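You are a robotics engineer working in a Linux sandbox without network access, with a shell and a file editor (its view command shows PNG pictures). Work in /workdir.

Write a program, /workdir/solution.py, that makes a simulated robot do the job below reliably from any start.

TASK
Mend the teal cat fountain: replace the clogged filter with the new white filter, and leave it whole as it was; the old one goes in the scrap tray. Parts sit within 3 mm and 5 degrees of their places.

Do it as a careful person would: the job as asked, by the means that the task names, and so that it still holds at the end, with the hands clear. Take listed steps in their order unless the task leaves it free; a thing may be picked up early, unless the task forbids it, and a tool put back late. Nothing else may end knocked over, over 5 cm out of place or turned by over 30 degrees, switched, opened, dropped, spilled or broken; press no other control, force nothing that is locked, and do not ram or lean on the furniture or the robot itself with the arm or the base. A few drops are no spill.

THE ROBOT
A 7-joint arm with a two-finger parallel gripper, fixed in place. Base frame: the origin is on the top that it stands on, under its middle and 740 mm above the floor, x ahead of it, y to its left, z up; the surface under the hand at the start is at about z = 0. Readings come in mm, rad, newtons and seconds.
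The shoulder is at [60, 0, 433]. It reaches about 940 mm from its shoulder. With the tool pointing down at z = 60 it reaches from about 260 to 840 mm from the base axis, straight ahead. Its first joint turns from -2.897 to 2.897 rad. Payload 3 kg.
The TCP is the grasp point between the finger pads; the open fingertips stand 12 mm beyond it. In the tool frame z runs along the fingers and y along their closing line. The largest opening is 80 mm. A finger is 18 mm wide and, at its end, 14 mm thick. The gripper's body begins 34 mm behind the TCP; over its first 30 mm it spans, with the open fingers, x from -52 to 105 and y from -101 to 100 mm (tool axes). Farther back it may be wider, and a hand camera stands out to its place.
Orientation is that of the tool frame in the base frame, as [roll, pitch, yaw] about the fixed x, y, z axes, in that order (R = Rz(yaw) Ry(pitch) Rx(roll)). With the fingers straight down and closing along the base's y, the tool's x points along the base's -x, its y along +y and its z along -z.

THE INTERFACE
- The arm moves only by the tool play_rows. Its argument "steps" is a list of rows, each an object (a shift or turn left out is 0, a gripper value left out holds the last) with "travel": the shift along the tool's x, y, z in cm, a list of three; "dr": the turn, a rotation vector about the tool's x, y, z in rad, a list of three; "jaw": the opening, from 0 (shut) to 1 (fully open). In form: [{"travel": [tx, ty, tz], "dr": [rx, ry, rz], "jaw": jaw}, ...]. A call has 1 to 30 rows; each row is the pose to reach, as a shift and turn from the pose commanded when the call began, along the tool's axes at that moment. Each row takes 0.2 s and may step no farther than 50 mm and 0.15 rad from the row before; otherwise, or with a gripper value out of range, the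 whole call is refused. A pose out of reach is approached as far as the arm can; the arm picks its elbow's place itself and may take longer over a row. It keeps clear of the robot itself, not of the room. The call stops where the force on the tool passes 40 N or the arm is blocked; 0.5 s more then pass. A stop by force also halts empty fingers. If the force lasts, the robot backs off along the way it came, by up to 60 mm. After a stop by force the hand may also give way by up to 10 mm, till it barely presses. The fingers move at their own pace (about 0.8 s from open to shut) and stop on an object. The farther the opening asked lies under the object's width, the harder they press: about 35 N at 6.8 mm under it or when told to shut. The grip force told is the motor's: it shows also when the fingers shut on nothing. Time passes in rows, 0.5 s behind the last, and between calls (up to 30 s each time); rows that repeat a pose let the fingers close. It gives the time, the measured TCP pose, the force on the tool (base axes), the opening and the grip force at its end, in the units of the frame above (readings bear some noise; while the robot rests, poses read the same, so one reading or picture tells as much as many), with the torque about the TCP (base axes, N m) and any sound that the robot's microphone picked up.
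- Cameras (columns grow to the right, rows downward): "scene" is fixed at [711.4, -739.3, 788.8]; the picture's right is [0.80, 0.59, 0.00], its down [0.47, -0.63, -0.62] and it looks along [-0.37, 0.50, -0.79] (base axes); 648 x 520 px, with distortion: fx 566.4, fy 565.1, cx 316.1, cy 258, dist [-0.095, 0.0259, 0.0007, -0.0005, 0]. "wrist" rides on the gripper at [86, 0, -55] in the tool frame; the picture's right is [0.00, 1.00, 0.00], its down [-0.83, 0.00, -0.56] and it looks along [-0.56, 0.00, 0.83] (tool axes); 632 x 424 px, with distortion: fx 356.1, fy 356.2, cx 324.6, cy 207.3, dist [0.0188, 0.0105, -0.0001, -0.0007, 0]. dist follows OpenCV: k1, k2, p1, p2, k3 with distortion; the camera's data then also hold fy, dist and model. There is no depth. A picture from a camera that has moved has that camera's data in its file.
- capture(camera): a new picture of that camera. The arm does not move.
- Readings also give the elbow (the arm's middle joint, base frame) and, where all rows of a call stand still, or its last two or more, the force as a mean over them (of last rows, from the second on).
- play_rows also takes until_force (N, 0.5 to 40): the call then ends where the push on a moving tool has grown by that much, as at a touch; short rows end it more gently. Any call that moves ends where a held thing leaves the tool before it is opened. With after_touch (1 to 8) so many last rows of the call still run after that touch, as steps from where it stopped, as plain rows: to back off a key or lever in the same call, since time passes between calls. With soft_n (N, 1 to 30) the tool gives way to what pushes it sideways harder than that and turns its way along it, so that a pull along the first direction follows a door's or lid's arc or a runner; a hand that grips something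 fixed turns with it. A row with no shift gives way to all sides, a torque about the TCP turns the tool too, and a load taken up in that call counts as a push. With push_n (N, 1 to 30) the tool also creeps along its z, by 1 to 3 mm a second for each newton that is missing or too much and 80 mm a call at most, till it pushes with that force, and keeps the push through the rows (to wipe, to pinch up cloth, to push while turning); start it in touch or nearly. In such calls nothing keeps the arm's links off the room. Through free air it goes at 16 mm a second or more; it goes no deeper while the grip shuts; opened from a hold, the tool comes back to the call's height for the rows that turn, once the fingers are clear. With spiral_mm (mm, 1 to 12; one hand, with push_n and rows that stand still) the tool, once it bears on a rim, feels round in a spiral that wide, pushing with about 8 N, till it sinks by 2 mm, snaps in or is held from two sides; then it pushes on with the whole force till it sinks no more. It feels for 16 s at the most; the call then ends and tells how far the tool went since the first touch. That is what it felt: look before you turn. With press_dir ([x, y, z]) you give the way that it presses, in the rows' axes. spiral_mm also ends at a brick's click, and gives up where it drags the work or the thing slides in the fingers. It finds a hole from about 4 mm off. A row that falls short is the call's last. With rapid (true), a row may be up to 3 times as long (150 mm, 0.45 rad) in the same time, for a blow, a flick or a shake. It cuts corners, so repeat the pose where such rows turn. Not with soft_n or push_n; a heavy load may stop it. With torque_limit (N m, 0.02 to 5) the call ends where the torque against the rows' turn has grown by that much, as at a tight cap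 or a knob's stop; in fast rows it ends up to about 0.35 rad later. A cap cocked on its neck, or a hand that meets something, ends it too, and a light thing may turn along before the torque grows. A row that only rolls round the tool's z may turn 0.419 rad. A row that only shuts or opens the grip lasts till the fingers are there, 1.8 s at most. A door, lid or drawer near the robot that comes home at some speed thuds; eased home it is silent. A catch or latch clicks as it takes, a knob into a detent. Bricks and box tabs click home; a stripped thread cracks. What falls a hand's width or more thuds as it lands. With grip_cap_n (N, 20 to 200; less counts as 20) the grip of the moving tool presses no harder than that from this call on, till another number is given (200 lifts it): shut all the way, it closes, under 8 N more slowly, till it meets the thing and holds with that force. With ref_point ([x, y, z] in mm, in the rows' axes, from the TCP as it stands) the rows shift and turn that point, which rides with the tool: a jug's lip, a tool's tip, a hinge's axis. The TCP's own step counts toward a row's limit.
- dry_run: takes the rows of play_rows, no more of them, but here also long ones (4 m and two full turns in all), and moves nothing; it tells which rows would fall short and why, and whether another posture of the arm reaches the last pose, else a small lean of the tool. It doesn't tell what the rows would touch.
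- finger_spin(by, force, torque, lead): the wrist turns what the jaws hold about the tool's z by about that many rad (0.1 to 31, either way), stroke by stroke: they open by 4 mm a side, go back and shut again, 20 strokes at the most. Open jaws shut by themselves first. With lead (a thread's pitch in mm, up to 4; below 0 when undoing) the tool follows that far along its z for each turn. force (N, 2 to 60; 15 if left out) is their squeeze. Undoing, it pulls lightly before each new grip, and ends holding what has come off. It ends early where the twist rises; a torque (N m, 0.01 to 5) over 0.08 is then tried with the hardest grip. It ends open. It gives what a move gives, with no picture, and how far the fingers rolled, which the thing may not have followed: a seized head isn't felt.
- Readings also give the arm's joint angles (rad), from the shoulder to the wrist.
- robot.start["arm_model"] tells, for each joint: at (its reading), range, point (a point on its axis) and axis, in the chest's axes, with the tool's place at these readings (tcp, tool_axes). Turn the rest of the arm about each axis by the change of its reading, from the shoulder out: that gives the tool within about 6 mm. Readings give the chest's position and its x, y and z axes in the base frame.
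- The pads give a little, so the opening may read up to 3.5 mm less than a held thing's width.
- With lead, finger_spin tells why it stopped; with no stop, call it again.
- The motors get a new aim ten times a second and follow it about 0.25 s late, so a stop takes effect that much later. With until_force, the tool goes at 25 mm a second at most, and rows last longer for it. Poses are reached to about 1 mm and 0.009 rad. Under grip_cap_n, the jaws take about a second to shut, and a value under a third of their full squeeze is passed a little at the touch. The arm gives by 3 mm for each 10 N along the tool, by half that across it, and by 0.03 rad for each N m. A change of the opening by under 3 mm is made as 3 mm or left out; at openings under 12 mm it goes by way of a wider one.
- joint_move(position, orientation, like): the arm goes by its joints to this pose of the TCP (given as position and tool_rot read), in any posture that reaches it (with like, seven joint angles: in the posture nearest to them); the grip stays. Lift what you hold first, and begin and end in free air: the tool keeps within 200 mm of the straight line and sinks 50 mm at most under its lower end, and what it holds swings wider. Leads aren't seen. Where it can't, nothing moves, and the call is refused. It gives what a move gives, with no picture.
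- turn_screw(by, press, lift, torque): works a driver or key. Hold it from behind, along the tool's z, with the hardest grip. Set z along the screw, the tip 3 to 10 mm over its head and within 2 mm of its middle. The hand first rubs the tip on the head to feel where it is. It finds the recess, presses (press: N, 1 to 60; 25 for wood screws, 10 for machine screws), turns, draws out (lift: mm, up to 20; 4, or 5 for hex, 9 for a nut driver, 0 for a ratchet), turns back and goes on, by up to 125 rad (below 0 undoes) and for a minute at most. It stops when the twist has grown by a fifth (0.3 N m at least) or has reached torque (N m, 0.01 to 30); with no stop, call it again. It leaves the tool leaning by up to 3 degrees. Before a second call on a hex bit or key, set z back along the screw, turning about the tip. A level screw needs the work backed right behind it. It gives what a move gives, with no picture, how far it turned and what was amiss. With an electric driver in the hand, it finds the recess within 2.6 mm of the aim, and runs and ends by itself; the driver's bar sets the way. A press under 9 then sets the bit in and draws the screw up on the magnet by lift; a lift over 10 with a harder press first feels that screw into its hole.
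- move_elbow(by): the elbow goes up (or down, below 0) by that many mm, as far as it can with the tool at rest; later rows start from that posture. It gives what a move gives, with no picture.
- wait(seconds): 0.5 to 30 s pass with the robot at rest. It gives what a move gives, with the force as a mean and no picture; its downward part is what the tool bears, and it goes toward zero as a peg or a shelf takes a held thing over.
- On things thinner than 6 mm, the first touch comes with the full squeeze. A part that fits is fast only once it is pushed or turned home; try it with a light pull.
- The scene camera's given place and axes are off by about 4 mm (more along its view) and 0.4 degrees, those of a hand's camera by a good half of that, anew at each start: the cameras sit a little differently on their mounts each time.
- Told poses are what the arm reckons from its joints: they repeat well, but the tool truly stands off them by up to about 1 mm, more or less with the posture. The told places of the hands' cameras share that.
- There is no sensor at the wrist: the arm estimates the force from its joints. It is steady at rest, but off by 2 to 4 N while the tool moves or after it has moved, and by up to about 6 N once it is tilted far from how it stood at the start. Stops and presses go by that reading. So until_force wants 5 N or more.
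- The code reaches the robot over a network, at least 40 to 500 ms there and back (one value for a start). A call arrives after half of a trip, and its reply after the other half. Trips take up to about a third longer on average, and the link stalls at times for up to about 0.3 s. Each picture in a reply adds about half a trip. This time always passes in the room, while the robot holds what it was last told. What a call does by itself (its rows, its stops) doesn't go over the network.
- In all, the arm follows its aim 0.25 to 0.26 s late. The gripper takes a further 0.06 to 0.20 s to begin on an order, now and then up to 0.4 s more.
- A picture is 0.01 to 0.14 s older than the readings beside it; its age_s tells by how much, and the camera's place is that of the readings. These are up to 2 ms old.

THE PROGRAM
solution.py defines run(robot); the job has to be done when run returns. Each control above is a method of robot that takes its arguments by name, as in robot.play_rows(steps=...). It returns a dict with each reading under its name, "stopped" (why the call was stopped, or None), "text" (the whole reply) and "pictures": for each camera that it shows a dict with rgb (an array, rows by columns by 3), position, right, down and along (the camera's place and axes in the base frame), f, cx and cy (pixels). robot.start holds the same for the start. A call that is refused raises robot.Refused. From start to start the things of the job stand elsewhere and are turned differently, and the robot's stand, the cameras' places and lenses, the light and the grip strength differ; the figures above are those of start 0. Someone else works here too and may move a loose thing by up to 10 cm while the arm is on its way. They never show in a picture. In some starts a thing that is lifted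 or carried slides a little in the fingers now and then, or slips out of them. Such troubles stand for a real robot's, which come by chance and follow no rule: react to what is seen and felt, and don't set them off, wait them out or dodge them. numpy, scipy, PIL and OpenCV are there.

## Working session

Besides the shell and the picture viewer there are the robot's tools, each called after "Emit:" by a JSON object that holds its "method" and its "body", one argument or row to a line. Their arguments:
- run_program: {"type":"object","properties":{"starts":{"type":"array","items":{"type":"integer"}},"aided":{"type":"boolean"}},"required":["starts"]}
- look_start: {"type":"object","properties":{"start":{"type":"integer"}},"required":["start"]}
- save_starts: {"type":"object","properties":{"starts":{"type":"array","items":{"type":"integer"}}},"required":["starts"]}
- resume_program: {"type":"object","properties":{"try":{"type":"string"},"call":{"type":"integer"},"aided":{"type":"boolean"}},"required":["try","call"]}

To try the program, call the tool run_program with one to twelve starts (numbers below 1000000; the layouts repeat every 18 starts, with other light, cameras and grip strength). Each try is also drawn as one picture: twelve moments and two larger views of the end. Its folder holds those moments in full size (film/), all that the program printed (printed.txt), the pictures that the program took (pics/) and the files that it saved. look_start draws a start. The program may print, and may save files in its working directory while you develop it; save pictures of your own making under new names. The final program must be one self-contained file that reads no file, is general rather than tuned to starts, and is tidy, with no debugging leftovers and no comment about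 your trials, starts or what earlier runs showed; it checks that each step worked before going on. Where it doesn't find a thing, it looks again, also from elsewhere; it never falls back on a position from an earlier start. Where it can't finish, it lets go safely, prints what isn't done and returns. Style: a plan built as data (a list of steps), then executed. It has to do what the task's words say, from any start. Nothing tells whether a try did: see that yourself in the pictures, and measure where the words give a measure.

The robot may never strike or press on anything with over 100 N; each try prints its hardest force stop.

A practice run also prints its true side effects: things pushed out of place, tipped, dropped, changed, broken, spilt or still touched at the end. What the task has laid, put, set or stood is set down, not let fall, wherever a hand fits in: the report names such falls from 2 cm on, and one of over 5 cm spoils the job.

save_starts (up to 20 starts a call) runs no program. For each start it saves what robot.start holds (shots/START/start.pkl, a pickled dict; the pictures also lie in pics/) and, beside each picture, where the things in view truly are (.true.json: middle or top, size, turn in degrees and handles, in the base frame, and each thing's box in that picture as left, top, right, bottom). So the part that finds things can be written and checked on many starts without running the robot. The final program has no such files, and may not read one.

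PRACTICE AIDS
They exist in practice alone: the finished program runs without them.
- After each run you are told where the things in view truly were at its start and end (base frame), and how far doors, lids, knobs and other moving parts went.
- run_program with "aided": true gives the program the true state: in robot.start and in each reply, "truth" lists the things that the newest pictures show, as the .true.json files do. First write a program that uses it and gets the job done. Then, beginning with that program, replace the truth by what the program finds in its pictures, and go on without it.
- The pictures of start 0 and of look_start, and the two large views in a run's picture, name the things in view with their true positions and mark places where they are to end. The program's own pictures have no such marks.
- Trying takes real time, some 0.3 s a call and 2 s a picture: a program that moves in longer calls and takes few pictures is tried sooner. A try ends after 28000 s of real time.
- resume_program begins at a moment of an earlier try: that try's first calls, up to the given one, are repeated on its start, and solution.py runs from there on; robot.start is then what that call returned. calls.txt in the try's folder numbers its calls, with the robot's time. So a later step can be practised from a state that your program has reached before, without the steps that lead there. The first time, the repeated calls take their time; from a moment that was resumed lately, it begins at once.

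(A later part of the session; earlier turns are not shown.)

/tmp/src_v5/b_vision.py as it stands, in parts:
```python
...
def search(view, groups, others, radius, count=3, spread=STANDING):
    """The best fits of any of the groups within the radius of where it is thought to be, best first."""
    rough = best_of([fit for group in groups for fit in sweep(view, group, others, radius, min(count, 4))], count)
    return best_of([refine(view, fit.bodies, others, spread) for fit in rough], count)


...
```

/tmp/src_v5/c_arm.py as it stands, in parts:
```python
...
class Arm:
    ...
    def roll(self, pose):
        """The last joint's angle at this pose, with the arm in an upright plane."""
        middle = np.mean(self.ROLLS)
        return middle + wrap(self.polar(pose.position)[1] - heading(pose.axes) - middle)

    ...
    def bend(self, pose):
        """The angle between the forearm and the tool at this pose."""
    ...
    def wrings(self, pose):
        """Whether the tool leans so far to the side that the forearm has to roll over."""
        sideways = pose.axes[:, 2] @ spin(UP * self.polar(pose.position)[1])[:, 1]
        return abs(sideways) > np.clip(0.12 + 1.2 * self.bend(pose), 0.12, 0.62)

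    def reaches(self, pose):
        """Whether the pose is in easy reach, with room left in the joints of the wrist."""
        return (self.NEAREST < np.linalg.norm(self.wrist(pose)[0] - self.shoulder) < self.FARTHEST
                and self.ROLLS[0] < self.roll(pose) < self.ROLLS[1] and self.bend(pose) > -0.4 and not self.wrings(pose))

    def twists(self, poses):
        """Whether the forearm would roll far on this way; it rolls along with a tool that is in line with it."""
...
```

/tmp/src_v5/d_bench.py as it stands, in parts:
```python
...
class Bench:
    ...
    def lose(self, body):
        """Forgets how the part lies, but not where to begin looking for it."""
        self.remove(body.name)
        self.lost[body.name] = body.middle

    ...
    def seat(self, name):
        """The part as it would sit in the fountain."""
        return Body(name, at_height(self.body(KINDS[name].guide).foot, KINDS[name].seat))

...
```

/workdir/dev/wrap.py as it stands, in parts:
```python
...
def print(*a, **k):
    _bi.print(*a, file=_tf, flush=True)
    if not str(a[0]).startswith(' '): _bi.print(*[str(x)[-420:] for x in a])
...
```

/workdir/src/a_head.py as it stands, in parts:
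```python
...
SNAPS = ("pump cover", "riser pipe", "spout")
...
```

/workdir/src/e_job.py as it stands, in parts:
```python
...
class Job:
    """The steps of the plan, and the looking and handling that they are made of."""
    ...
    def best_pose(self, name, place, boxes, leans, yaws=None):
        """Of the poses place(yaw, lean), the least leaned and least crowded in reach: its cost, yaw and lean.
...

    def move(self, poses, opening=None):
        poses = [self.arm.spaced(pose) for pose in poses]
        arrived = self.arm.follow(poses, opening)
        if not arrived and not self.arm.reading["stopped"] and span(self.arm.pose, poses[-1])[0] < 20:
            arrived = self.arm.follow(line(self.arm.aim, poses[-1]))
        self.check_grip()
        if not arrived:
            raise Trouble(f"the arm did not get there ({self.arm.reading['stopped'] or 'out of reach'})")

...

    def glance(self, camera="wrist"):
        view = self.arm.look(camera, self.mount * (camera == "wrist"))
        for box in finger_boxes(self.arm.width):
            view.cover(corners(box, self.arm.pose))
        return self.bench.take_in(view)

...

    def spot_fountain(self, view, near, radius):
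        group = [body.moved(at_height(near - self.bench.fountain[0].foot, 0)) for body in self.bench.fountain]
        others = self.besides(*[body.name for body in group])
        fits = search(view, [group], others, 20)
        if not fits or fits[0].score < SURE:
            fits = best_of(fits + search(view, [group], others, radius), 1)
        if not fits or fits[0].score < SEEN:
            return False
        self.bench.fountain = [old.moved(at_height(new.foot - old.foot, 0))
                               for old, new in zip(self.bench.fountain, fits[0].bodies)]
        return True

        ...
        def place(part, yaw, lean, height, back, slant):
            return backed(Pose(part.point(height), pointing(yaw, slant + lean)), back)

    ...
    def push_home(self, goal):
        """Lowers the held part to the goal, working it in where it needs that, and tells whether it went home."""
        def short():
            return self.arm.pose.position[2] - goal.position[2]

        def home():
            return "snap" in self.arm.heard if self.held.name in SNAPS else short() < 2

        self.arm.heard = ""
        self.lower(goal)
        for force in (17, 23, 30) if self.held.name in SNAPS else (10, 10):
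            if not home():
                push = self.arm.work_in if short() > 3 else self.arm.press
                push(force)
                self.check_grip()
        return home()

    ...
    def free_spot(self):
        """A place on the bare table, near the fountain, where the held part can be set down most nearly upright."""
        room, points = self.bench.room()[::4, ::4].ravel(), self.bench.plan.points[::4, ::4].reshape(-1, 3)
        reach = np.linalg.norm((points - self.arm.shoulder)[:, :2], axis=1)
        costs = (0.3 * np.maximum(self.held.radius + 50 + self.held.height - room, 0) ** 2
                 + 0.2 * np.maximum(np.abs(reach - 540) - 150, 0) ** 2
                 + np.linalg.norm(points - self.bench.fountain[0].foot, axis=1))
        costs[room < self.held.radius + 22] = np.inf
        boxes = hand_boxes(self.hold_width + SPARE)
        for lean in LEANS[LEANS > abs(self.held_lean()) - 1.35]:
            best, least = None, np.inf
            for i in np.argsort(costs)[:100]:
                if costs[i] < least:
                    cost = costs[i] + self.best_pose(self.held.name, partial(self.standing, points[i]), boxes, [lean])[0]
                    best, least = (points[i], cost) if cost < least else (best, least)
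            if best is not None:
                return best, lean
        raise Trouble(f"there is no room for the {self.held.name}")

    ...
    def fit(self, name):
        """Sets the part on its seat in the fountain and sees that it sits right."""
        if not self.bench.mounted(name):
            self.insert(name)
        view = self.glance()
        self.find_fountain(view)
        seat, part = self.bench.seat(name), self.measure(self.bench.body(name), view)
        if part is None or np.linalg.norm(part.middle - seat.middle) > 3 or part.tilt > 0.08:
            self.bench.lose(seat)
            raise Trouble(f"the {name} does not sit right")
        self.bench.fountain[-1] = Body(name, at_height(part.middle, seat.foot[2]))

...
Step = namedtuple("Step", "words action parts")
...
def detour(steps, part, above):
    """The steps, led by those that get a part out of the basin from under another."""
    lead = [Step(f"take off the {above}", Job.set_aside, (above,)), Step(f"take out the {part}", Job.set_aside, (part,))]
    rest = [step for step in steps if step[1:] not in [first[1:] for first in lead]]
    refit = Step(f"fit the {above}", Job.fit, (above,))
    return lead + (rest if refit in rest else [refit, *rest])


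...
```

```bash
cd /workdir; for r in runs/054_start* runs/032_start27 runs/034_start9 runs/034_start27; do echo "== $r"; awk '/STEP fit the spout/,0' $r/trace.txt | grep -E "until_force|push_n|HELD" | tail -n +2 | head -5 | sed -E "s/rot .* F/F/; s/w [0-9.]+ //; s/the force on the tool passed its/LIMIT/" | cut -c1-150; done
```

```text
== runs/054_start100
    measure_held HELD spout [-0.  -0.7 14.2] lean -0.0 agree 0.67 0.3s
  #146 t337  n17 {'until_force': 6} p [266.0, 346.4, 110.8] F [ 0.7 -0.1 -2.9] stopped in row 17: touch {'heard': 'snap'}
== runs/054_start105
    measure_held HELD spout [-0.4 -0.3 13.7] lean 0.2 agree 0.66 0.3s
  #152 t353  n17 {'until_force': 6} p [223.7, 570.2, 111.7] F [-0.6 -1.2  1.7] stopped in row 17: touch 
  #153 t354  n15 {'until_force': 17} p [223.7, 570.2, 110.5] F [-0.4 -1.6  1.2] stopped in row 7: touch {'heard': 'snap'}
== runs/054_start90
    measure_held HELD spout [-0.1 -0.  13.8] lean 0.1 agree 0.68 0.3s
  #145 t375  n17 {'until_force': 6} p [296.9, -179.2, 111.5] F [ 1.8 -1.2  1.2] stopped in row 17: touch 
  #146 t376  n15 {'until_force': 17} p [296.8, -179.2, 110.4] F [ 1.8 -0.6  1.8] stopped in row 4: touch {'heard': 'snap'}
== runs/054_start91
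    measure_held HELD spout [-0.1  0.5 13.6] lean 0.2 agree 0.65 0.3s
  #145 t354  n17 {'until_force': 6} p [319.2, 564.3, 120.3] F [-0.3  0.2  2. ] stopped in row 14: touch 
  #146 t356  n6 {'until_force': 9} p [319.0, 563.6, 119.4] F [0.4 0.8 0.7] stopped in row 4: touch 
  #147 t363  n1 {'push_n': 17, 'spiral_mm': 3} p [319.4, 563.6, 110.4] F [-0.8  0.7  2. ] stopped in row 1: it sank and bears again, or is held from t
== runs/054_start92
    measure_held HELD spout [ 0.6 -0.2 13.1] lean -0.1 agree 0.71 0.3s
  #148 t319  n17 {'until_force': 6} p [274.7, 327.5, 119.1] F [-0.2 -1.4 -0.9] stopped in row 14: touch 
  #149 t321  n6 {'until_force': 9} p [274.8, 327.4, 111.3] F [ 0.3 -0.6 -1.3] stopped in row 6: touch 
  #150 t323  n15 {'until_force': 17} p [274.9, 326.9, 109.9] F [ 0.3 -0.2 -1.1] stopped in row 5: touch {'heard': 'snap'}
== runs/054_start93
    measure_held HELD spout [ 0.3 -0.3 14. ] lean -0.2 agree 0.66 0.3s
  #153 t410  n17 {'until_force': 6} p [143.1, 519.4, 111.7] F [-0.2  1.4  2.3] stopped in row 17: touch 
  #154 t412  n15 {'until_force': 17} p [142.8, 519.6, 110.6] F [0.1 1.2 1.7] stopped in row 7: touch {'heard': 'snap'}
== runs/054_start94
    measure_held HELD spout [ 0.8 -0.  14.1] lean 0.2 agree 0.68 0.3s
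  #146 t344  n17 {'until_force': 6} p [237.3, 351.5, 112.0] F [0.2 0.5 1.3] stopped in row 17: touch 
  #147 t346  n15 {'until_force': 17} p [237.3, 351.7, 110.6] F [-0.1  0.9  1.8] stopped in row 5: touch {'heard': 'snap'}
== runs/054_start95
    measure_held HELD spout [ 0.2  0.1 13.4] lean 0.3 agree 0.62 0.3s
  #145 t361  n17 {'until_force': 6} p [423.0, 128.9, 110.2] F [-0.1  0.4 -2.4] stopped in row 17: touch {'heard': 'snap'}
== runs/054_start96
    measure_held HELD spout [ 0.1  0.2 13.8] lean 0.1 agree 0.67 0.3s
  #165 t383  n17 {'until_force': 6} p [285.1, 325.7, 119.7] F [ 1.6  0.4 -0.2] stopped in row 14: touch 
  #166 t385  n6 {'until_force': 9} p [285.1, 325.8, 119.2] F [ 1.6  0.6 -0.4] stopped in row 3: touch 
  #167 t388  n1 {'push_n': 17, 'spiral_mm': 3} p [285.1, 325.2, 110.4] F [ 2.   1.1 -0.1] stopped in row 1: it sank and bears again, or is held from t
== runs/054_start97
    measure_held HELD spout [ 0.6 -0.3 12.8] lean -0.1 agree 0.71 0.3s
  #162 t385  n17 {'until_force': 6} p [205.3, 650.0, 111.0] F [-0.8 -0.7 -0.9] stopped in row 17: touch 
  #163 t387  n15 {'until_force': 17} p [205.2, 650.1, 111.0] F [-0.7  0.5  0.9] stopped in row 6: touch 
  #164 t389  n15 {'until_force': 23} p [204.6, 650.0, 110.0] F [-0.8 -0.4  0.1] stopped in row 7: touch {'heard': 'snap'}
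== runs/054_start98
    measure_held HELD spout [-0.2 -0.4 14.4] lean -0.0 agree 0.76 0.3s
  #146 t338  n17 {'until_force': 6} p [435.8, 39.4, 120.5] F [-1.2 -0.4 -0.4] stopped in row 14: touch {'stops so far': '1, the hardest at 40 N'}
  #147 t340  n6 {'until_force': 9} p [435.9, 39.3, 112.0] F [-1.   0.3  0.8] stopped in row 6: touch {'stops so far': '1, the hardest at 40 N'}
  #148 t342  n15 {'until_force': 17} p [435.7, 39.1, 111.0] F [-0.9 -1.7  2.6] stopped in row 5: touch {'heard': 'snap', 'stops so far': '1, the harde
== runs/054_start99
    measure_held HELD spout [-0.2 -0.3 13.8] lean 0.3 agree 0.65 0.3s
  #168 t383  n17 {'until_force': 6} p [351.5, -1.7, 111.6] F [-1.6  1.   0.4] stopped in row 17: touch 
  #169 t384  n15 {'until_force': 17} p [351.8, -1.3, 110.4] F [-0.5 -0.5  0.6] stopped in row 4: touch 
  #170 t386  n15 {'until_force': 23} p [351.7, -1.6, 111.2] F [-1.9  1.7  1.5] stopped in row 5: touch 
  #171 t387  n15 {'until_force': 30} p [350.4, -2.0, 109.0] F [-2.   0.1 -2.1] stopped in row 5: LIMIT limit at 40 N (the readings are from after the 
== runs/032_start27
    measure_held HELD spout [-0.3  0.1 13.8] lean 0.1 agree 0.70 0.3s
  #174 t409  n17 {'until_force': 6} p [351.1, -2.0, 111.6] F [ 1.9 -2.7 -1.1] stopped in row 17: touch 
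  #175 t410  n15 {'until_force': 17} p [350.9, -1.8, 111.3] F [ 1.5 -1.1  6.9] stopped in row 5: touch 
  #176 t412  n15 {'until_force': 23} p [350.8, -2.0, 111.2] F [ 1.2 -1.6 10.2] stopped in row 6: touch 
  #177 t414  n15 {'until_force': 30} p [350.2, -2.0, 109.8] F [ 5.2 -1.3 -8.9] stopped in row 6: touch {'heard': 'snap'}
== runs/034_start9
    measure_held HELD spout [-0.5 -0.1 13.9] lean 0.0 agree 0.64 0.3s
  #179 t396  n17 {'until_force': 6} p [351.9, -1.7, 120.2] F [0.6 0.1 0. ] stopped in row 14: touch 
  #180 t398  n6 {'until_force': 9} p [352.0, -1.6, 110.8] F [-0.2  1.6 -2. ] stopped in row 6: touch {'heard': 'snap'}
== runs/034_start27
    measure_held HELD spout [-0.5  0.2 13.8] lean 0.1 agree 0.67 0.3s
  #180 t422  n17 {'until_force': 6} p [350.9, -1.3, 112.0] F [ 0.  -0.9  0.4] stopped in row 17: touch 
  #181 t423  n15 {'until_force': 17} p [350.9, -1.4, 110.3] F [-4.7  1.  15.6] stopped in row 4: touch {'heard': 'snap'}
```

```bash
cd /workdir; sed -n 166,172p runs/054_start99/calls.txt | cut -c1-150; cat > solution.py <<'EOF'
def run(robot):
    def show(r): print(r['time'], r['position'], r['ft_force'], r.get('heard'), (r['stopped'] or '')[:80], r['joint angles'])
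    show(robot.start)
    for f in (17, 23):
        r = robot.play_rows(steps=[{}] * 5, push_n=f); show(r)
        if 'snap' in str(r.get('heard')): break
    show(robot.play_rows(steps=[{}] * 2))
    show(robot.play_rows(steps=[{'jaw': 0.6}] * 2))
EOF
```

```text
166 377.6 s play_rows
167 377.8 s capture
168 382.6 s play_rows
169 384.0 s play_rows
170 385.6 s play_rows
171 387.4 s play_rows
172 390.4 s play_rows
```

Emit:
{"method": "resume_program", "body": {
  "try": "054_start99",
  "call": 168,
  "aided": true
}}

```text
start 99: the program ran to its end; ended at 387 s after 3 calls; force stops 0; side effects: none; picture: runs/055_start99/film.png
truly, at the start (base frame, mm): cat fountain basin middle [352.0, -1.0, 32.0], turned 31.0 degrees; white filter middle [558.0, 174.0, 16.0], turned 23.0 degrees; drinking dish middle [352.0, -1.0, 85.0], turned 31.0 degrees; pump cover middle [352.0, -1.0, 27.0], turned 31.0 degrees; fountain spout middle [352.0, -1.0, 109.0], turned 31.0 degrees; scrap top [575.0, 25.0, 4.0], turned 120.0 degrees; scrap tray middle [575.0, 25.0, 11.0], turned 120.0 degrees; leaflet middle [509.0, 336.0, 133.0], turned 1.0 degrees
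truly, at the end (base frame, mm): cat fountain basin middle [350.0, -2.0, 32.0], turned 31.0 degrees; drinking dish middle [350.0, -2.0, 85.0], turned 30.0 degrees; pump cover middle [350.0, -2.0, 27.0], turned 31.0 degrees; fountain spout middle [350.0, -2.0, 110.0], turned 31.0 degrees; clogged filter middle [573.0, 23.0, 20.0], turned 31.0 degrees; scrap top [575.0, 25.0, 4.0], turned 120.0 degrees; scrap tray middle [575.0, 25.0, 11.0], turned 120.0 degrees; leaflet middle [509.0, 336.0, 133.0], turned 1.0 degrees
382.6 [351.5, -1.8, 111.4] [-1.6, 1.0, 0.4] None stopped in row 17: the force on the tool changed by as much as was asked; the co [0.04, 0.344, -0.298, 2.859, -1.121, -0.112, 0.878]
384.3 [351.8, -1.4, 109.2] [2.8, 1.2, -10.2] snap  [0.106, 0.365, -0.358, 2.854, -1.126, -0.141, 0.895]
385.3 [351.1, -1.6, 108.9] [-4.8, -0.9, 10.2] None  [0.11, 0.367, -0.361, 2.854, -1.126, -0.143, 0.895]
387.1 [350.9, -1.7, 108.7] [-1.1, 0.3, 1.7] pop  [0.101, 0.367, -0.354, 2.854, -1.126, -0.141, 0.895]
```

```bash
cd /workdir; python - <<'EOF'
import glob,re,collections
n=0; C=collections.Counter()
for r in sorted(glob.glob('/workdir/runs/*_start*')):
    try: T=open(r+'/trace.txt').read().split('\n')
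    except: continue
    step=None
    for i,l in enumerate(T):
        if l.startswith(' STEP'): step=l[6:]
        if step and (step.startswith('fit') or 'clear' in step):
            h=re.search(r"'heard': '([^']*)'",l)
            if h:
                C[h.group(1)]+=1
                if 'pop' in h.group(1): print(r,step,l[:150],h.group(1))
                if 'snap' in h.group(1):
                    F=float(re.search(r' F \[([^\]]*)\]',l).group(1).split()[2])
                    if abs(F)>6: print('   ',r.split('/')[-1],step,F)
print(C)
EOF
```

```text
    031_start27 fit the spout 18.1
    032_start27 fit the spout -8.9
    034_start27 fit the spout 15.6
    034_start9 fit the riser pipe -9.8
    054_start99 fit the riser pipe -10.6
    054_start99 fit the spout 25.3
Counter({'snap': 179, 'thud': 10})
```

```bash
cd /workdir; python - <<'EOF'
p='src/e_job.py'; s=open(p).read()
def rep(a,b):
    global s
    assert s.count(a)==1,(s.count(a),a); s=s.replace(a,b)
rep('''            return "snap" in self.arm.heard if self.held.name in SNAPS else short() < 2
''','''            return self.arm.heard.endswith("snap") if self.held.name in SNAPS else short() < 2
''')
rep('''        for force in (17, 23, 30) if self.held.name in SNAPS else (10, 10):
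            if not home():
                push = self.arm.work_in if short() > 3 else self.arm.press
''','''        for count, force in enumerate((17, 23, 23, 30) if self.held.name in SNAPS else (10, 10)):
            if not home():
                push = self.arm.work_in if short() > 3 or count > 1 else self.arm.press
''')
rep('''        if part is None or np.linalg.norm(part.middle - seat.middle) > 3 or part.tilt > 0.08:
            self.bench.lose(seat)
''','''        in_place = part is not None and np.linalg.norm(part.middle - seat.middle) < 3 and part.tilt < 0.08
        if not in_place or self.arm.heard.endswith("pop"):
            self.bench.lose(seat)
''')
rep('''                    cost = costs[i] + self.best_pose(self.held.name, partial(self.standing, points[i]), boxes, [lean])[0]
''','''                    pose_for = partial(self.standing, points[i])
                    cost = costs[i] + self.best_pose(self.held.name, pose_for, boxes, [lean])[0]
''')
rep('''    lead = [Step(f"take off the {above}", Job.set_aside, (above,)), Step(f"take out the {part}", Job.set_aside, (part,))]
''','''    lead = [Step(f"take off the {above}", Job.set_aside, (above,)),
            Step(f"take out the {part}", Job.set_aside, (part,))]
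''')
rep('''    def move(self, poses, opening=None):
''','''    def move(self, poses, opening=None):
        """Goes through the poses and sees that the hand got there with what it held."""
''')
rep('''    def glance(self, camera="wrist"):
''','''    def glance(self, camera="wrist"):
        """A new picture, with the fingers and the leaflet left out of it."""
''')
rep('''    def spot_fountain(self, view, near, radius):
''','''    def spot_fountain(self, view, near, radius):
        """Notes where the fountain stands, if the view shows it within the radius of the place."""
''')
open(p,'w').write(s)
p='src/c_arm.py'; s=open(p).read()
rep('''                and self.ROLLS[0] < self.roll(pose) < self.ROLLS[1] and self.bend(pose) > -0.4 and not self.wrings(pose))
''','''                and self.ROLLS[0] < self.roll(pose) < self.ROLLS[1]
                and self.bend(pose) > -0.4 and not self.wrings(pose))
''')
open(p,'w').write(s)
EOF
./build.sh dev x5.py; awk 'length>120{print FILENAME": "FNR": "length}' src/*.py
```

```text
1611 solution.py
```

Emit:
{"method": "run_program", "body": {
  "starts": [101,102,103,104,106,107,108,117,115,110,111,113],
  "aided": true
}}

```text
start 101: the program ran to its end; ended at 359 s after 169 calls; force stops 0; side effects: none; picture: runs/056_start101/film.png
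truly, at the start (base frame, mm): cat fountain basin middle [296.0, 450.0, 32.0], turned 75.0 degrees; white filter middle [444.0, 622.0, 16.0], turned -108.0 degrees; drinking dish middle [296.0, 450.0, 85.0], turned 75.0 degrees; pump cover middle [296.0, 450.0, 27.0], turned 75.0 degrees; fountain spout middle [296.0, 450.0, 109.0], turned 75.0 degrees; scrap top [265.0, 788.0, 4.0], turned 69.0 degrees; leaflet middle [-6.0, 596.0, 133.0], turned 49.0 degrees; scrap tray middle [265.0, 788.0, 11.0], turned 69.0 degrees
truly, at the end (base frame, mm): cat fountain basin middle [296.0, 450.0, 32.0], turned 75.0 degrees; drinking dish middle [295.0, 450.0, 85.0], turned 66.0 degrees; pump cover middle [296.0, 450.0, 27.0], turned 75.0 degrees; fountain spout middle [296.0, 450.0, 109.0], turned 75.0 degrees; clogged filter middle [260.0, 771.0, 20.0], turned 121.0 degrees; scrap top [265.0, 788.0, 4.0], turned 69.0 degrees; leaflet middle [-6.0, 596.0, 133.0], turned 49.0 degrees; scrap tray middle [265.0, 788.0, 11.0], turned 69.0 degrees
While trying to take off the dish: the dish slipped out of the fingers.
While trying to fit the dish: the dish slipped out of the fingers.
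The fountain is whole with the white filter in it; the clogged one is in the scrap tray.

start 102: the program ran to its end; ended at 491 s after 183 calls; force stops 0; side effects: none; picture: runs/056_start102/film.png
truly, at the start (base frame, mm): cat fountain basin middle [453.0, 86.0, 32.0], turned -36.0 degrees; white filter middle [492.0, 301.0, 16.0], turned -92.0 degrees; drinking dish middle [453.0, 86.0, 85.0], turned -36.0 degrees; pump cover middle [453.0, 86.0, 27.0], turned -36.0 degrees; riser pipe middle [453.0, 86.0, 78.0], turned -36.0 degrees; fountain spout middle [453.0, 86.0, 109.0], turned -36.0 degrees; scrap top [727.0, 230.0, 4.0], turned 52.0 degrees; scrap tray middle [727.0, 230.0, 11.0], turned 52.0 degrees
truly, at the end (base frame, mm): cat fountain basin middle [453.0, 85.0, 32.0], turned -36.0 degrees; drinking dish middle [453.0, 85.0, 85.0], turned -41.0 degrees; pump cover middle [453.0, 85.0, 27.0], turned -35.0 degrees; fountain spout middle [453.0, 85.0, 109.0], turned -36.0 degrees; clogged filter middle [728.0, 230.0, 20.0], turned -51.0 degrees; scrap top [727.0, 230.0, 4.0], turned 52.0 degrees; scrap tray middle [727.0, 230.0, 11.0], turned 52.0 degrees; leaflet middle [451.0, 476.0, 133.0], turned 1.0 degrees
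DROP riser pipe [469.6  67.6  94.7] fountain [453.8  85.5   0. ]
While trying to take off the riser pipe: the riser pipe slipped out of the fingers.
DROP dish [761.9  38.3 133.9] fountain [453.5  85.    0. ]
While trying to fit the dish: the dish slipped out of the fingers.
The fountain is whole with the white filter in it; the clogged one is in the scrap tray.

start 103: the program ran to its end; ended at 263 s after 68 calls; force stops 0; side effects: none; picture: runs/056_start103/film.png
truly, at the start (base frame, mm): cat fountain basin middle [293.0, 363.0, 32.0], turned 18.0 degrees; white filter middle [487.0, 453.0, 16.0], turned -154.0 degrees; drinking dish middle [293.0, 363.0, 85.0], turned 18.0 degrees; pump cover middle [293.0, 363.0, 27.0], turned 18.0 degrees; fountain spout middle [293.0, 363.0, 109.0], turned 18.0 degrees; scrap top [393.0, 659.0, 4.0], turned 69.0 degrees; leaflet middle [49.0, 531.0, 133.0], turned 31.0 degrees
truly, at the end (base frame, mm): cat fountain basin middle [293.0, 363.0, 32.0], turned 18.0 degrees; white filter middle [487.0, 453.0, 16.0], turned -154.0 degrees; drinking dish middle [409.0, 181.0, 10.0], turned 49.0 degrees; pump cover middle [293.0, 363.0, 27.0], turned 18.0 degrees; riser pipe middle [385.0, 443.0, 13.0], turned 71.0 degrees; fountain spout middle [504.0, 276.0, 12.0], turned 18.0 degrees; scrap top [393.0, 659.0, 4.0], turned 69.0 degrees; scrap tray middle [393.0, 659.0, 11.0], turned 69.0 degrees; leaflet middle [49.0, 531.0, 133.0], turned 31.0 degrees
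DROP dish [408.8 181.1  69.3] fountain [293.1 363.2   0. ]
While trying to take off the dish: the dish slipped out of the fingers.
While trying to take off the riser pipe: the riser pipe slipped out of the fingers.
While trying to take off the riser pipe: the hand cannot get at the riser pipe.
While trying to take off the riser pipe: the hand cannot get at the riser pipe.
While trying to take off the riser pipe: the hand cannot get at the riser pipe.
While trying to take off the riser pipe: the hand cannot get at the riser pipe.
Not done: take off the riser pipe; take off the pump cover; put the clogged filter in the scrap tray; fit the white filter; fit the pump cover; fit the riser pipe; fit the dish; fit the spout; take the hand clear.

start 104: the program ran to its end; ended at 377 s after 178 calls; force stops 0; side effects: none; picture: runs/056_start104/film.png
truly, at the start (base frame, mm): cat fountain basin middle [279.0, 434.0, 32.0], turned 77.0 degrees; white filter middle [509.0, 537.0, 16.0], turned 29.0 degrees; drinking dish middle [279.0, 434.0, 85.0], turned 77.0 degrees; pump cover middle [279.0, 434.0, 27.0], turned 77.0 degrees; fountain spout middle [279.0, 434.0, 109.0], turned 77.0 degrees; scrap top [445.0, 678.0, 4.0], turned 78.0 degrees; leaflet middle [57.0, 660.0, 133.0], turned 49.0 degrees
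truly, at the end (base frame, mm): cat fountain basin middle [279.0, 434.0, 32.0], turned 77.0 degrees; drinking dish middle [279.0, 434.0, 85.0], turned 77.0 degrees; pump cover middle [279.0, 434.0, 27.0], turned 76.0 degrees; fountain spout middle [279.0, 434.0, 109.0], turned 76.0 degrees; clogged filter middle [437.0, 666.0, 20.0], turned 47.0 degrees; scrap top [445.0, 678.0, 4.0], turned 78.0 degrees; leaflet middle [57.0, 660.0, 133.0], turned 49.0 degrees; scrap tray middle [445.0, 678.0, 11.0], turned 78.0 degrees
DROP dish [383.8 228.3 115.7] fountain [278.6 433.9   0. ]
While trying to take off the dish: the dish slipped out of the fingers.
DROP dish [330.  365.5 133.6] fountain [278.4 433.9   0. ]
While trying to fit the dish: the dish slipped out of the fingers.
The fountain is whole with the white filter in it; the clogged one is in the scrap tray.

start 106: the program ran to its end; ended at 385 s after 180 calls; force stops 0; side effects: none; picture: runs/056_start106/film.png
truly, at the start (base frame, mm): cat fountain basin middle [259.0, 450.0, 32.0], turned 48.0 degrees; white filter middle [454.0, 497.0, 16.0], turned -125.0 degrees; drinking dish middle [259.0, 450.0, 85.0], turned 48.0 degrees; pump cover middle [259.0, 450.0, 27.0], turned 48.0 degrees; fountain spout middle [259.0, 450.0, 109.0], turned 48.0 degrees; scrap top [486.0, 667.0, 4.0], turned -168.0 degrees; scrap tray middle [486.0, 667.0, 11.0], turned -168.0 degrees; leaflet middle [137.0, 664.0, 133.0], turned 46.0 degrees
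truly, at the end (base frame, mm): cat fountain basin middle [259.0, 449.0, 32.0], turned 48.0 degrees; drinking dish middle [259.0, 449.0, 85.0], turned 44.0 degrees; pump cover middle [259.0, 449.0, 27.0], turned 47.0 degrees; fountain spout middle [259.0, 449.0, 109.0], turned 47.0 degrees; clogged filter middle [476.0, 653.0, 20.0], turned 48.0 degrees; scrap top [486.0, 667.0, 4.0], turned -168.0 degrees; leaflet middle [137.0, 664.0, 133.0], turned 46.0 degrees; scrap tray middle [486.0, 667.0, 11.0], turned -168.0 degrees
DROP dish [576.4 420.  115.3] fountain [259.  449.5   0. ]
While trying to take off the dish: the dish slipped out of the fingers.
DROP spout [435.1 345.5 133.5] fountain [259.2 449.2   0. ]
While trying to fit the spout: the spout slipped out of the fingers.
The fountain is whole with the white filter in it; the clogged one is in the scrap tray.

start 107: the program ran to its end; ended at 307 s after 88 calls; force stops 0; side effects: none; picture: runs/056_start107/film.png
truly, at the start (base frame, mm): cat fountain basin middle [325.0, 451.0, 32.0], turned 47.0 degrees; white filter middle [525.0, 439.0, 16.0], turned 26.0 degrees; drinking dish middle [325.0, 451.0, 85.0], turned 47.0 degrees; pump cover middle [325.0, 451.0, 27.0], turned 47.0 degrees; fountain spout middle [325.0, 451.0, 109.0], turned 47.0 degrees; scrap top [361.0, 701.0, 4.0], turned 12.0 degrees
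truly, at the end (base frame, mm): cat fountain basin middle [325.0, 451.0, 32.0], turned 47.0 degrees; white filter middle [525.0, 439.0, 16.0], turned 26.0 degrees; drinking dish middle [528.0, 300.0, 10.0], turned 46.0 degrees; pump cover middle [325.0, 451.0, 27.0], turned 47.0 degrees; riser pipe middle [456.0, 274.0, 12.0], turned 47.0 degrees; fountain spout middle [384.0, 276.0, 12.0], turned 47.0 degrees; scrap top [361.0, 701.0, 4.0], turned 12.0 degrees
DROP spout [378.6 304.3 134.8] fountain [325.  451.2   0. ]
While trying to take off the spout: the spout slipped out of the fingers.
While trying to take off the riser pipe: the riser pipe slipped out of the fingers.
While trying to take off the riser pipe: the hand cannot get at the riser pipe.
While trying to take off the riser pipe: the hand cannot get at the riser pipe.
While trying to take off the riser pipe: the hand cannot get at the riser pipe.
While trying to take off the riser pipe: the hand cannot get at the riser pipe.
Not done: take off the riser pipe; take off the pump cover; put the clogged filter in the scrap tray; fit the white filter; fit the pump cover; fit the riser pipe; fit the dish; fit the spout; take the hand clear.

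start 108: the program ran to its end; ended at 582 s after 197 calls; force stops 0; side effects: none; picture: runs/056_start108/film.png
truly, at the start (base frame, mm): cat fountain basin middle [299.0, -180.0, 32.0], turned -76.0 degrees; white filter middle [458.0, -277.0, 16.0], turned -38.0 degrees; drinking dish middle [299.0, -180.0, 85.0], turned -76.0 degrees; pump cover middle [299.0, -180.0, 27.0], turned -76.0 degrees; fountain spout middle [299.0, -180.0, 109.0], turned -76.0 degrees; scrap top [623.0, -351.0, 4.0], turned 102.0 degrees
truly, at the end (base frame, mm): cat fountain basin middle [298.0, -179.0, 32.0], turned -76.0 degrees; drinking dish middle [298.0, -179.0, 85.0], turned -75.0 degrees; pump cover middle [298.0, -179.0, 27.0], turned -76.0 degrees; riser pipe middle [298.0, -179.0, 78.0], turned -83.0 degrees; fountain spout middle [298.0, -179.0, 109.0], turned -70.0 degrees; clogged filter middle [621.0, -350.0, 20.0], turned -61.0 degrees; scrap top [623.0, -351.0, 4.0], turned 102.0 degrees; leaflet middle [508.0, 45.0, 133.0], turned -35.0 degrees; scrap tray middle [623.0, -351.0, 11.0], turned 102.0 degrees
DROP riser pipe [ 504.3 -540.7   24.7] fountain [ 299.7 -179.4    0. ]
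While trying to take off the riser pipe: the riser pipe slipped out of the fingers.
DROP white filter [ 362.2 -218.8   87.5] fountain [ 299.9 -179.3    0. ]
While trying to fit the white filter: the white filter slipped out of the fingers.
The fountain is whole with the white filter in it; the clogged one is in the scrap tray.

start 117: the program ran to its end; ended at 578 s after 203 calls; force stops 0; side effects: none; picture: runs/056_start117/film.png
truly, at the start (base frame, mm): cat fountain basin middle [352.0, -1.0, 32.0], turned 31.0 degrees; white filter middle [558.0, 174.0, 16.0], turned 23.0 degrees; drinking dish middle [352.0, -1.0, 85.0], turned 31.0 degrees; pump cover middle [352.0, -1.0, 27.0], turned 31.0 degrees; fountain spout middle [352.0, -1.0, 109.0], turned 31.0 degrees; scrap top [575.0, 25.0, 4.0], turned 120.0 degrees; leaflet middle [509.0, 336.0, 133.0], turned 1.0 degrees; scrap tray middle [575.0, 25.0, 11.0], turned 120.0 degrees
truly, at the end (base frame, mm): cat fountain basin middle [351.0, -1.0, 32.0], turned 31.0 degrees; drinking dish middle [351.0, 0.0, 85.0], turned 31.0 degrees; pump cover middle [351.0, -1.0, 27.0], turned 106.0 degrees; riser pipe middle [351.0, -1.0, 78.0], turned 31.0 degrees; fountain spout middle [351.0, -1.0, 109.0], turned 31.0 degrees; clogged filter middle [576.0, 26.0, 20.0], turned 31.0 degrees; scrap top [575.0, 25.0, 4.0], turned 120.0 degrees; scrap tray middle [575.0, 25.0, 11.0], turned 120.0 degrees; leaflet middle [509.0, 336.0, 133.0], turned 1.0 degrees
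DROP pump cover [ 383.5 -204.3  135.8] fountain [351.9  -0.4   0. ]
While trying to take off the pump cover: the pump cover slipped out of the fingers.
DROP white filter [419.8  37.4  87.3] fountain [352.2  -0.    0. ]
While trying to fit the white filter: the white filter slipped out of the fingers.
While trying to fit the white filter: the white filter slipped out of the fingers.
The fountain is whole with the white filter in it; the clogged one is in the scrap tray.

start 115: the program ran to its end; ended at 431 s after 187 calls; force stops 0; side effects: none; picture: runs/056_start115/film.png
truly, at the start (base frame, mm): cat fountain basin middle [204.0, 650.0, 32.0], turned -132.0 degrees; white filter middle [258.0, 168.0, 16.0], turned -96.0 degrees; drinking dish middle [204.0, 650.0, 85.0], turned -132.0 degrees; pump cover middle [204.0, 650.0, 27.0], turned -132.0 degrees; fountain spout middle [204.0, 650.0, 109.0], turned -132.0 degrees; scrap top [234.0, 422.0, 4.0], turned -162.0 degrees; scrap tray middle [234.0, 422.0, 11.0], turned -162.0 degrees
truly, at the end (base frame, mm): cat fountain basin middle [205.0, 649.0, 32.0], turned -132.0 degrees; drinking dish middle [205.0, 649.0, 85.0], turned -133.0 degrees; pump cover middle [205.0, 649.0, 27.0], turned -132.0 degrees; fountain spout middle [205.0, 649.0, 109.0], turned -136.0 degrees; clogged filter middle [233.0, 420.0, 20.0], turned -132.0 degrees; scrap top [234.0, 422.0, 4.0], turned -162.0 degrees; leaflet middle [481.0, 567.0, 133.0], turned -92.0 degrees; scrap tray middle [234.0, 422.0, 11.0], turned -162.0 degrees
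DROP spout [ 71.9 492.1  79.1] fountain [206.1 649.2   0. ]
While trying to take off the spout: the spout slipped out of the fingers.
DROP white filter [296.6 235.8  34.9] fountain [206.4 649.2   0. ]
While trying to fit the white filter: the white filter slipped out of the fingers.
While trying to fit the dish: the dish did not go home.
The fountain is whole with the white filter in it; the clogged one is in the scrap tray.

start 110: the program ran to its end; ended at 496 s after 214 calls; force stops 0; side effects: none; picture: runs/056_start110/film.png
truly, at the start (base frame, mm): cat fountain basin middle [274.0, 327.0, 32.0], turned 65.0 degrees; white filter middle [426.0, 481.0, 16.0], turned -31.0 degrees; drinking dish middle [275.0, 327.0, 85.0], turned 65.0 degrees; pump cover middle [274.0, 327.0, 27.0], turned 65.0 degrees; fountain spout middle [274.0, 327.0, 109.0], turned 65.0 degrees; scrap top [331.0, 603.0, 4.0], turned 111.0 degrees
truly, at the end (base frame, mm): cat fountain basin middle [274.0, 327.0, 32.0], turned 65.0 degrees; drinking dish middle [275.0, 327.0, 85.0], turned 58.0 degrees; pump cover middle [274.0, 327.0, 27.0], turned 65.0 degrees; fountain spout middle [274.0, 327.0, 109.0], turned 96.0 degrees; clogged filter middle [329.0, 601.0, 20.0], turned 65.0 degrees; scrap top [331.0, 603.0, 4.0], turned 111.0 degrees; scrap tray middle [331.0, 603.0, 11.0], turned 111.0 degrees; leaflet middle [130.0, 705.0, 133.0], turned 50.0 degrees
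DROP spout [503.6 347.3 117.7] fountain [274.2 327.7   0. ]
While trying to take off the spout: the spout slipped out of the fingers.
DROP clogged filter [321.8 579.   89.4] fountain [273.8 327.6   0. ]
While trying to put the clogged filter in the scrap tray: the clogged filter slipped out of the fingers.
The fountain is whole with the white filter in it; the clogged one is in the scrap tray.

start 111: the program ran to its end; ended at 516 s after 201 calls; force stops 0; side effects: none; picture: runs/056_start111/film.png
truly, at the start (base frame, mm): cat fountain basin middle [143.0, 520.0, 32.0], turned -81.0 degrees; white filter middle [163.0, 297.0, 16.0], turned 177.0 degrees; drinking dish middle [143.0, 520.0, 85.0], turned -81.0 degrees; pump cover middle [143.0, 520.0, 27.0], turned -81.0 degrees; fountain spout middle [143.0, 520.0, 109.0], turned -81.0 degrees; scrap top [361.0, 256.0, 4.0], turned -60.0 degrees; leaflet middle [490.0, 572.0, 133.0], turned -101.0 degrees; scrap tray middle [361.0, 256.0, 11.0], turned -60.0 degrees
truly, at the end (base frame, mm): cat fountain basin middle [143.0, 520.0, 32.0], turned -81.0 degrees; drinking dish middle [142.0, 520.0, 85.0], turned -121.0 degrees; pump cover middle [143.0, 520.0, 27.0], turned -81.0 degrees; fountain spout middle [143.0, 520.0, 109.0], turned -79.0 degrees; clogged filter middle [360.0, 254.0, 20.0], turned -92.0 degrees; scrap top [361.0, 256.0, 4.0], turned -60.0 degrees; leaflet middle [490.0, 572.0, 133.0], turned -101.0 degrees; scrap tray middle [361.0, 256.0, 11.0], turned -60.0 degrees
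DROP riser pipe [288.1 660.5  24.6] fountain [142.2 519.5   0. ]
While trying to take off the riser pipe: the riser pipe slipped out of the fingers.
DROP dish [129.1 537.8 133.7] fountain [142.3 519.5   0. ]
While trying to fit the dish: the dish slipped out of the fingers.
The fountain is whole with the white filter in it; the clogged one is in the scrap tray.

start 113: the program ran to its end; ended at 401 s after 142 calls; force stops 1, the hardest at 40 N; side effects: none; picture: runs/056_start113/film.png
truly, at the start (base frame, mm): cat fountain basin middle [423.0, 129.0, 32.0], turned -3.0 degrees; white filter middle [631.0, 78.0, 16.0], turned -102.0 degrees; drinking dish middle [423.0, 129.0, 85.0], turned -3.0 degrees; pump cover middle [423.0, 129.0, 27.0], turned -3.0 degrees; fountain spout middle [423.0, 129.0, 109.0], turned -3.0 degrees; scrap top [776.0, 119.0, 4.0], turned 26.0 degrees; leaflet middle [426.0, 373.0, 133.0], turned 2.0 degrees; scrap tray middle [776.0, 119.0, 11.0], turned 26.0 degrees
truly, at the end (base frame, mm): cat fountain basin middle [423.0, 129.0, 32.0], turned -3.0 degrees; white filter middle [423.0, 129.0, 23.0], turned -102.0 degrees; drinking dish middle [673.0, -83.0, 10.0], turned -4.0 degrees; pump cover middle [625.0, 205.0, 20.0], turned -18.0 degrees; riser pipe middle [409.0, -180.0, 31.0], turned 32.0 degrees; fountain spout middle [507.0, -84.0, 12.0], turned -2.0 degrees; clogged filter middle [776.0, 119.0, 20.0], turned 56.0 degrees; scrap top [776.0, 119.0, 4.0], turned 26.0 degrees; leaflet middle [426.0, 373.0, 133.0], turned 2.0 degrees
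While trying to take off the riser pipe: the riser pipe slipped out of the fingers.
DROP pump cover [624.  205.   28.5] fountain [422.4 128.6   0. ]
While trying to fit the pump cover: the pump cover slipped out of the fingers.
While trying to fit the pump cover: the hand cannot get at the pump cover.
While trying to fit the pump cover: the hand cannot get at the pump cover.
While trying to fit the pump cover: the arm did not get there (out of reach).
While trying to fit the pump cover: the arm did not get there (stopped in row 12: the force on the tool passed its limit at 40 N (the readings are from after the stop); the commanded pose is now the measured one).
Not done: fit the pump cover; fit the riser pipe; fit the dish; fit the spout; take the hand clear.
```

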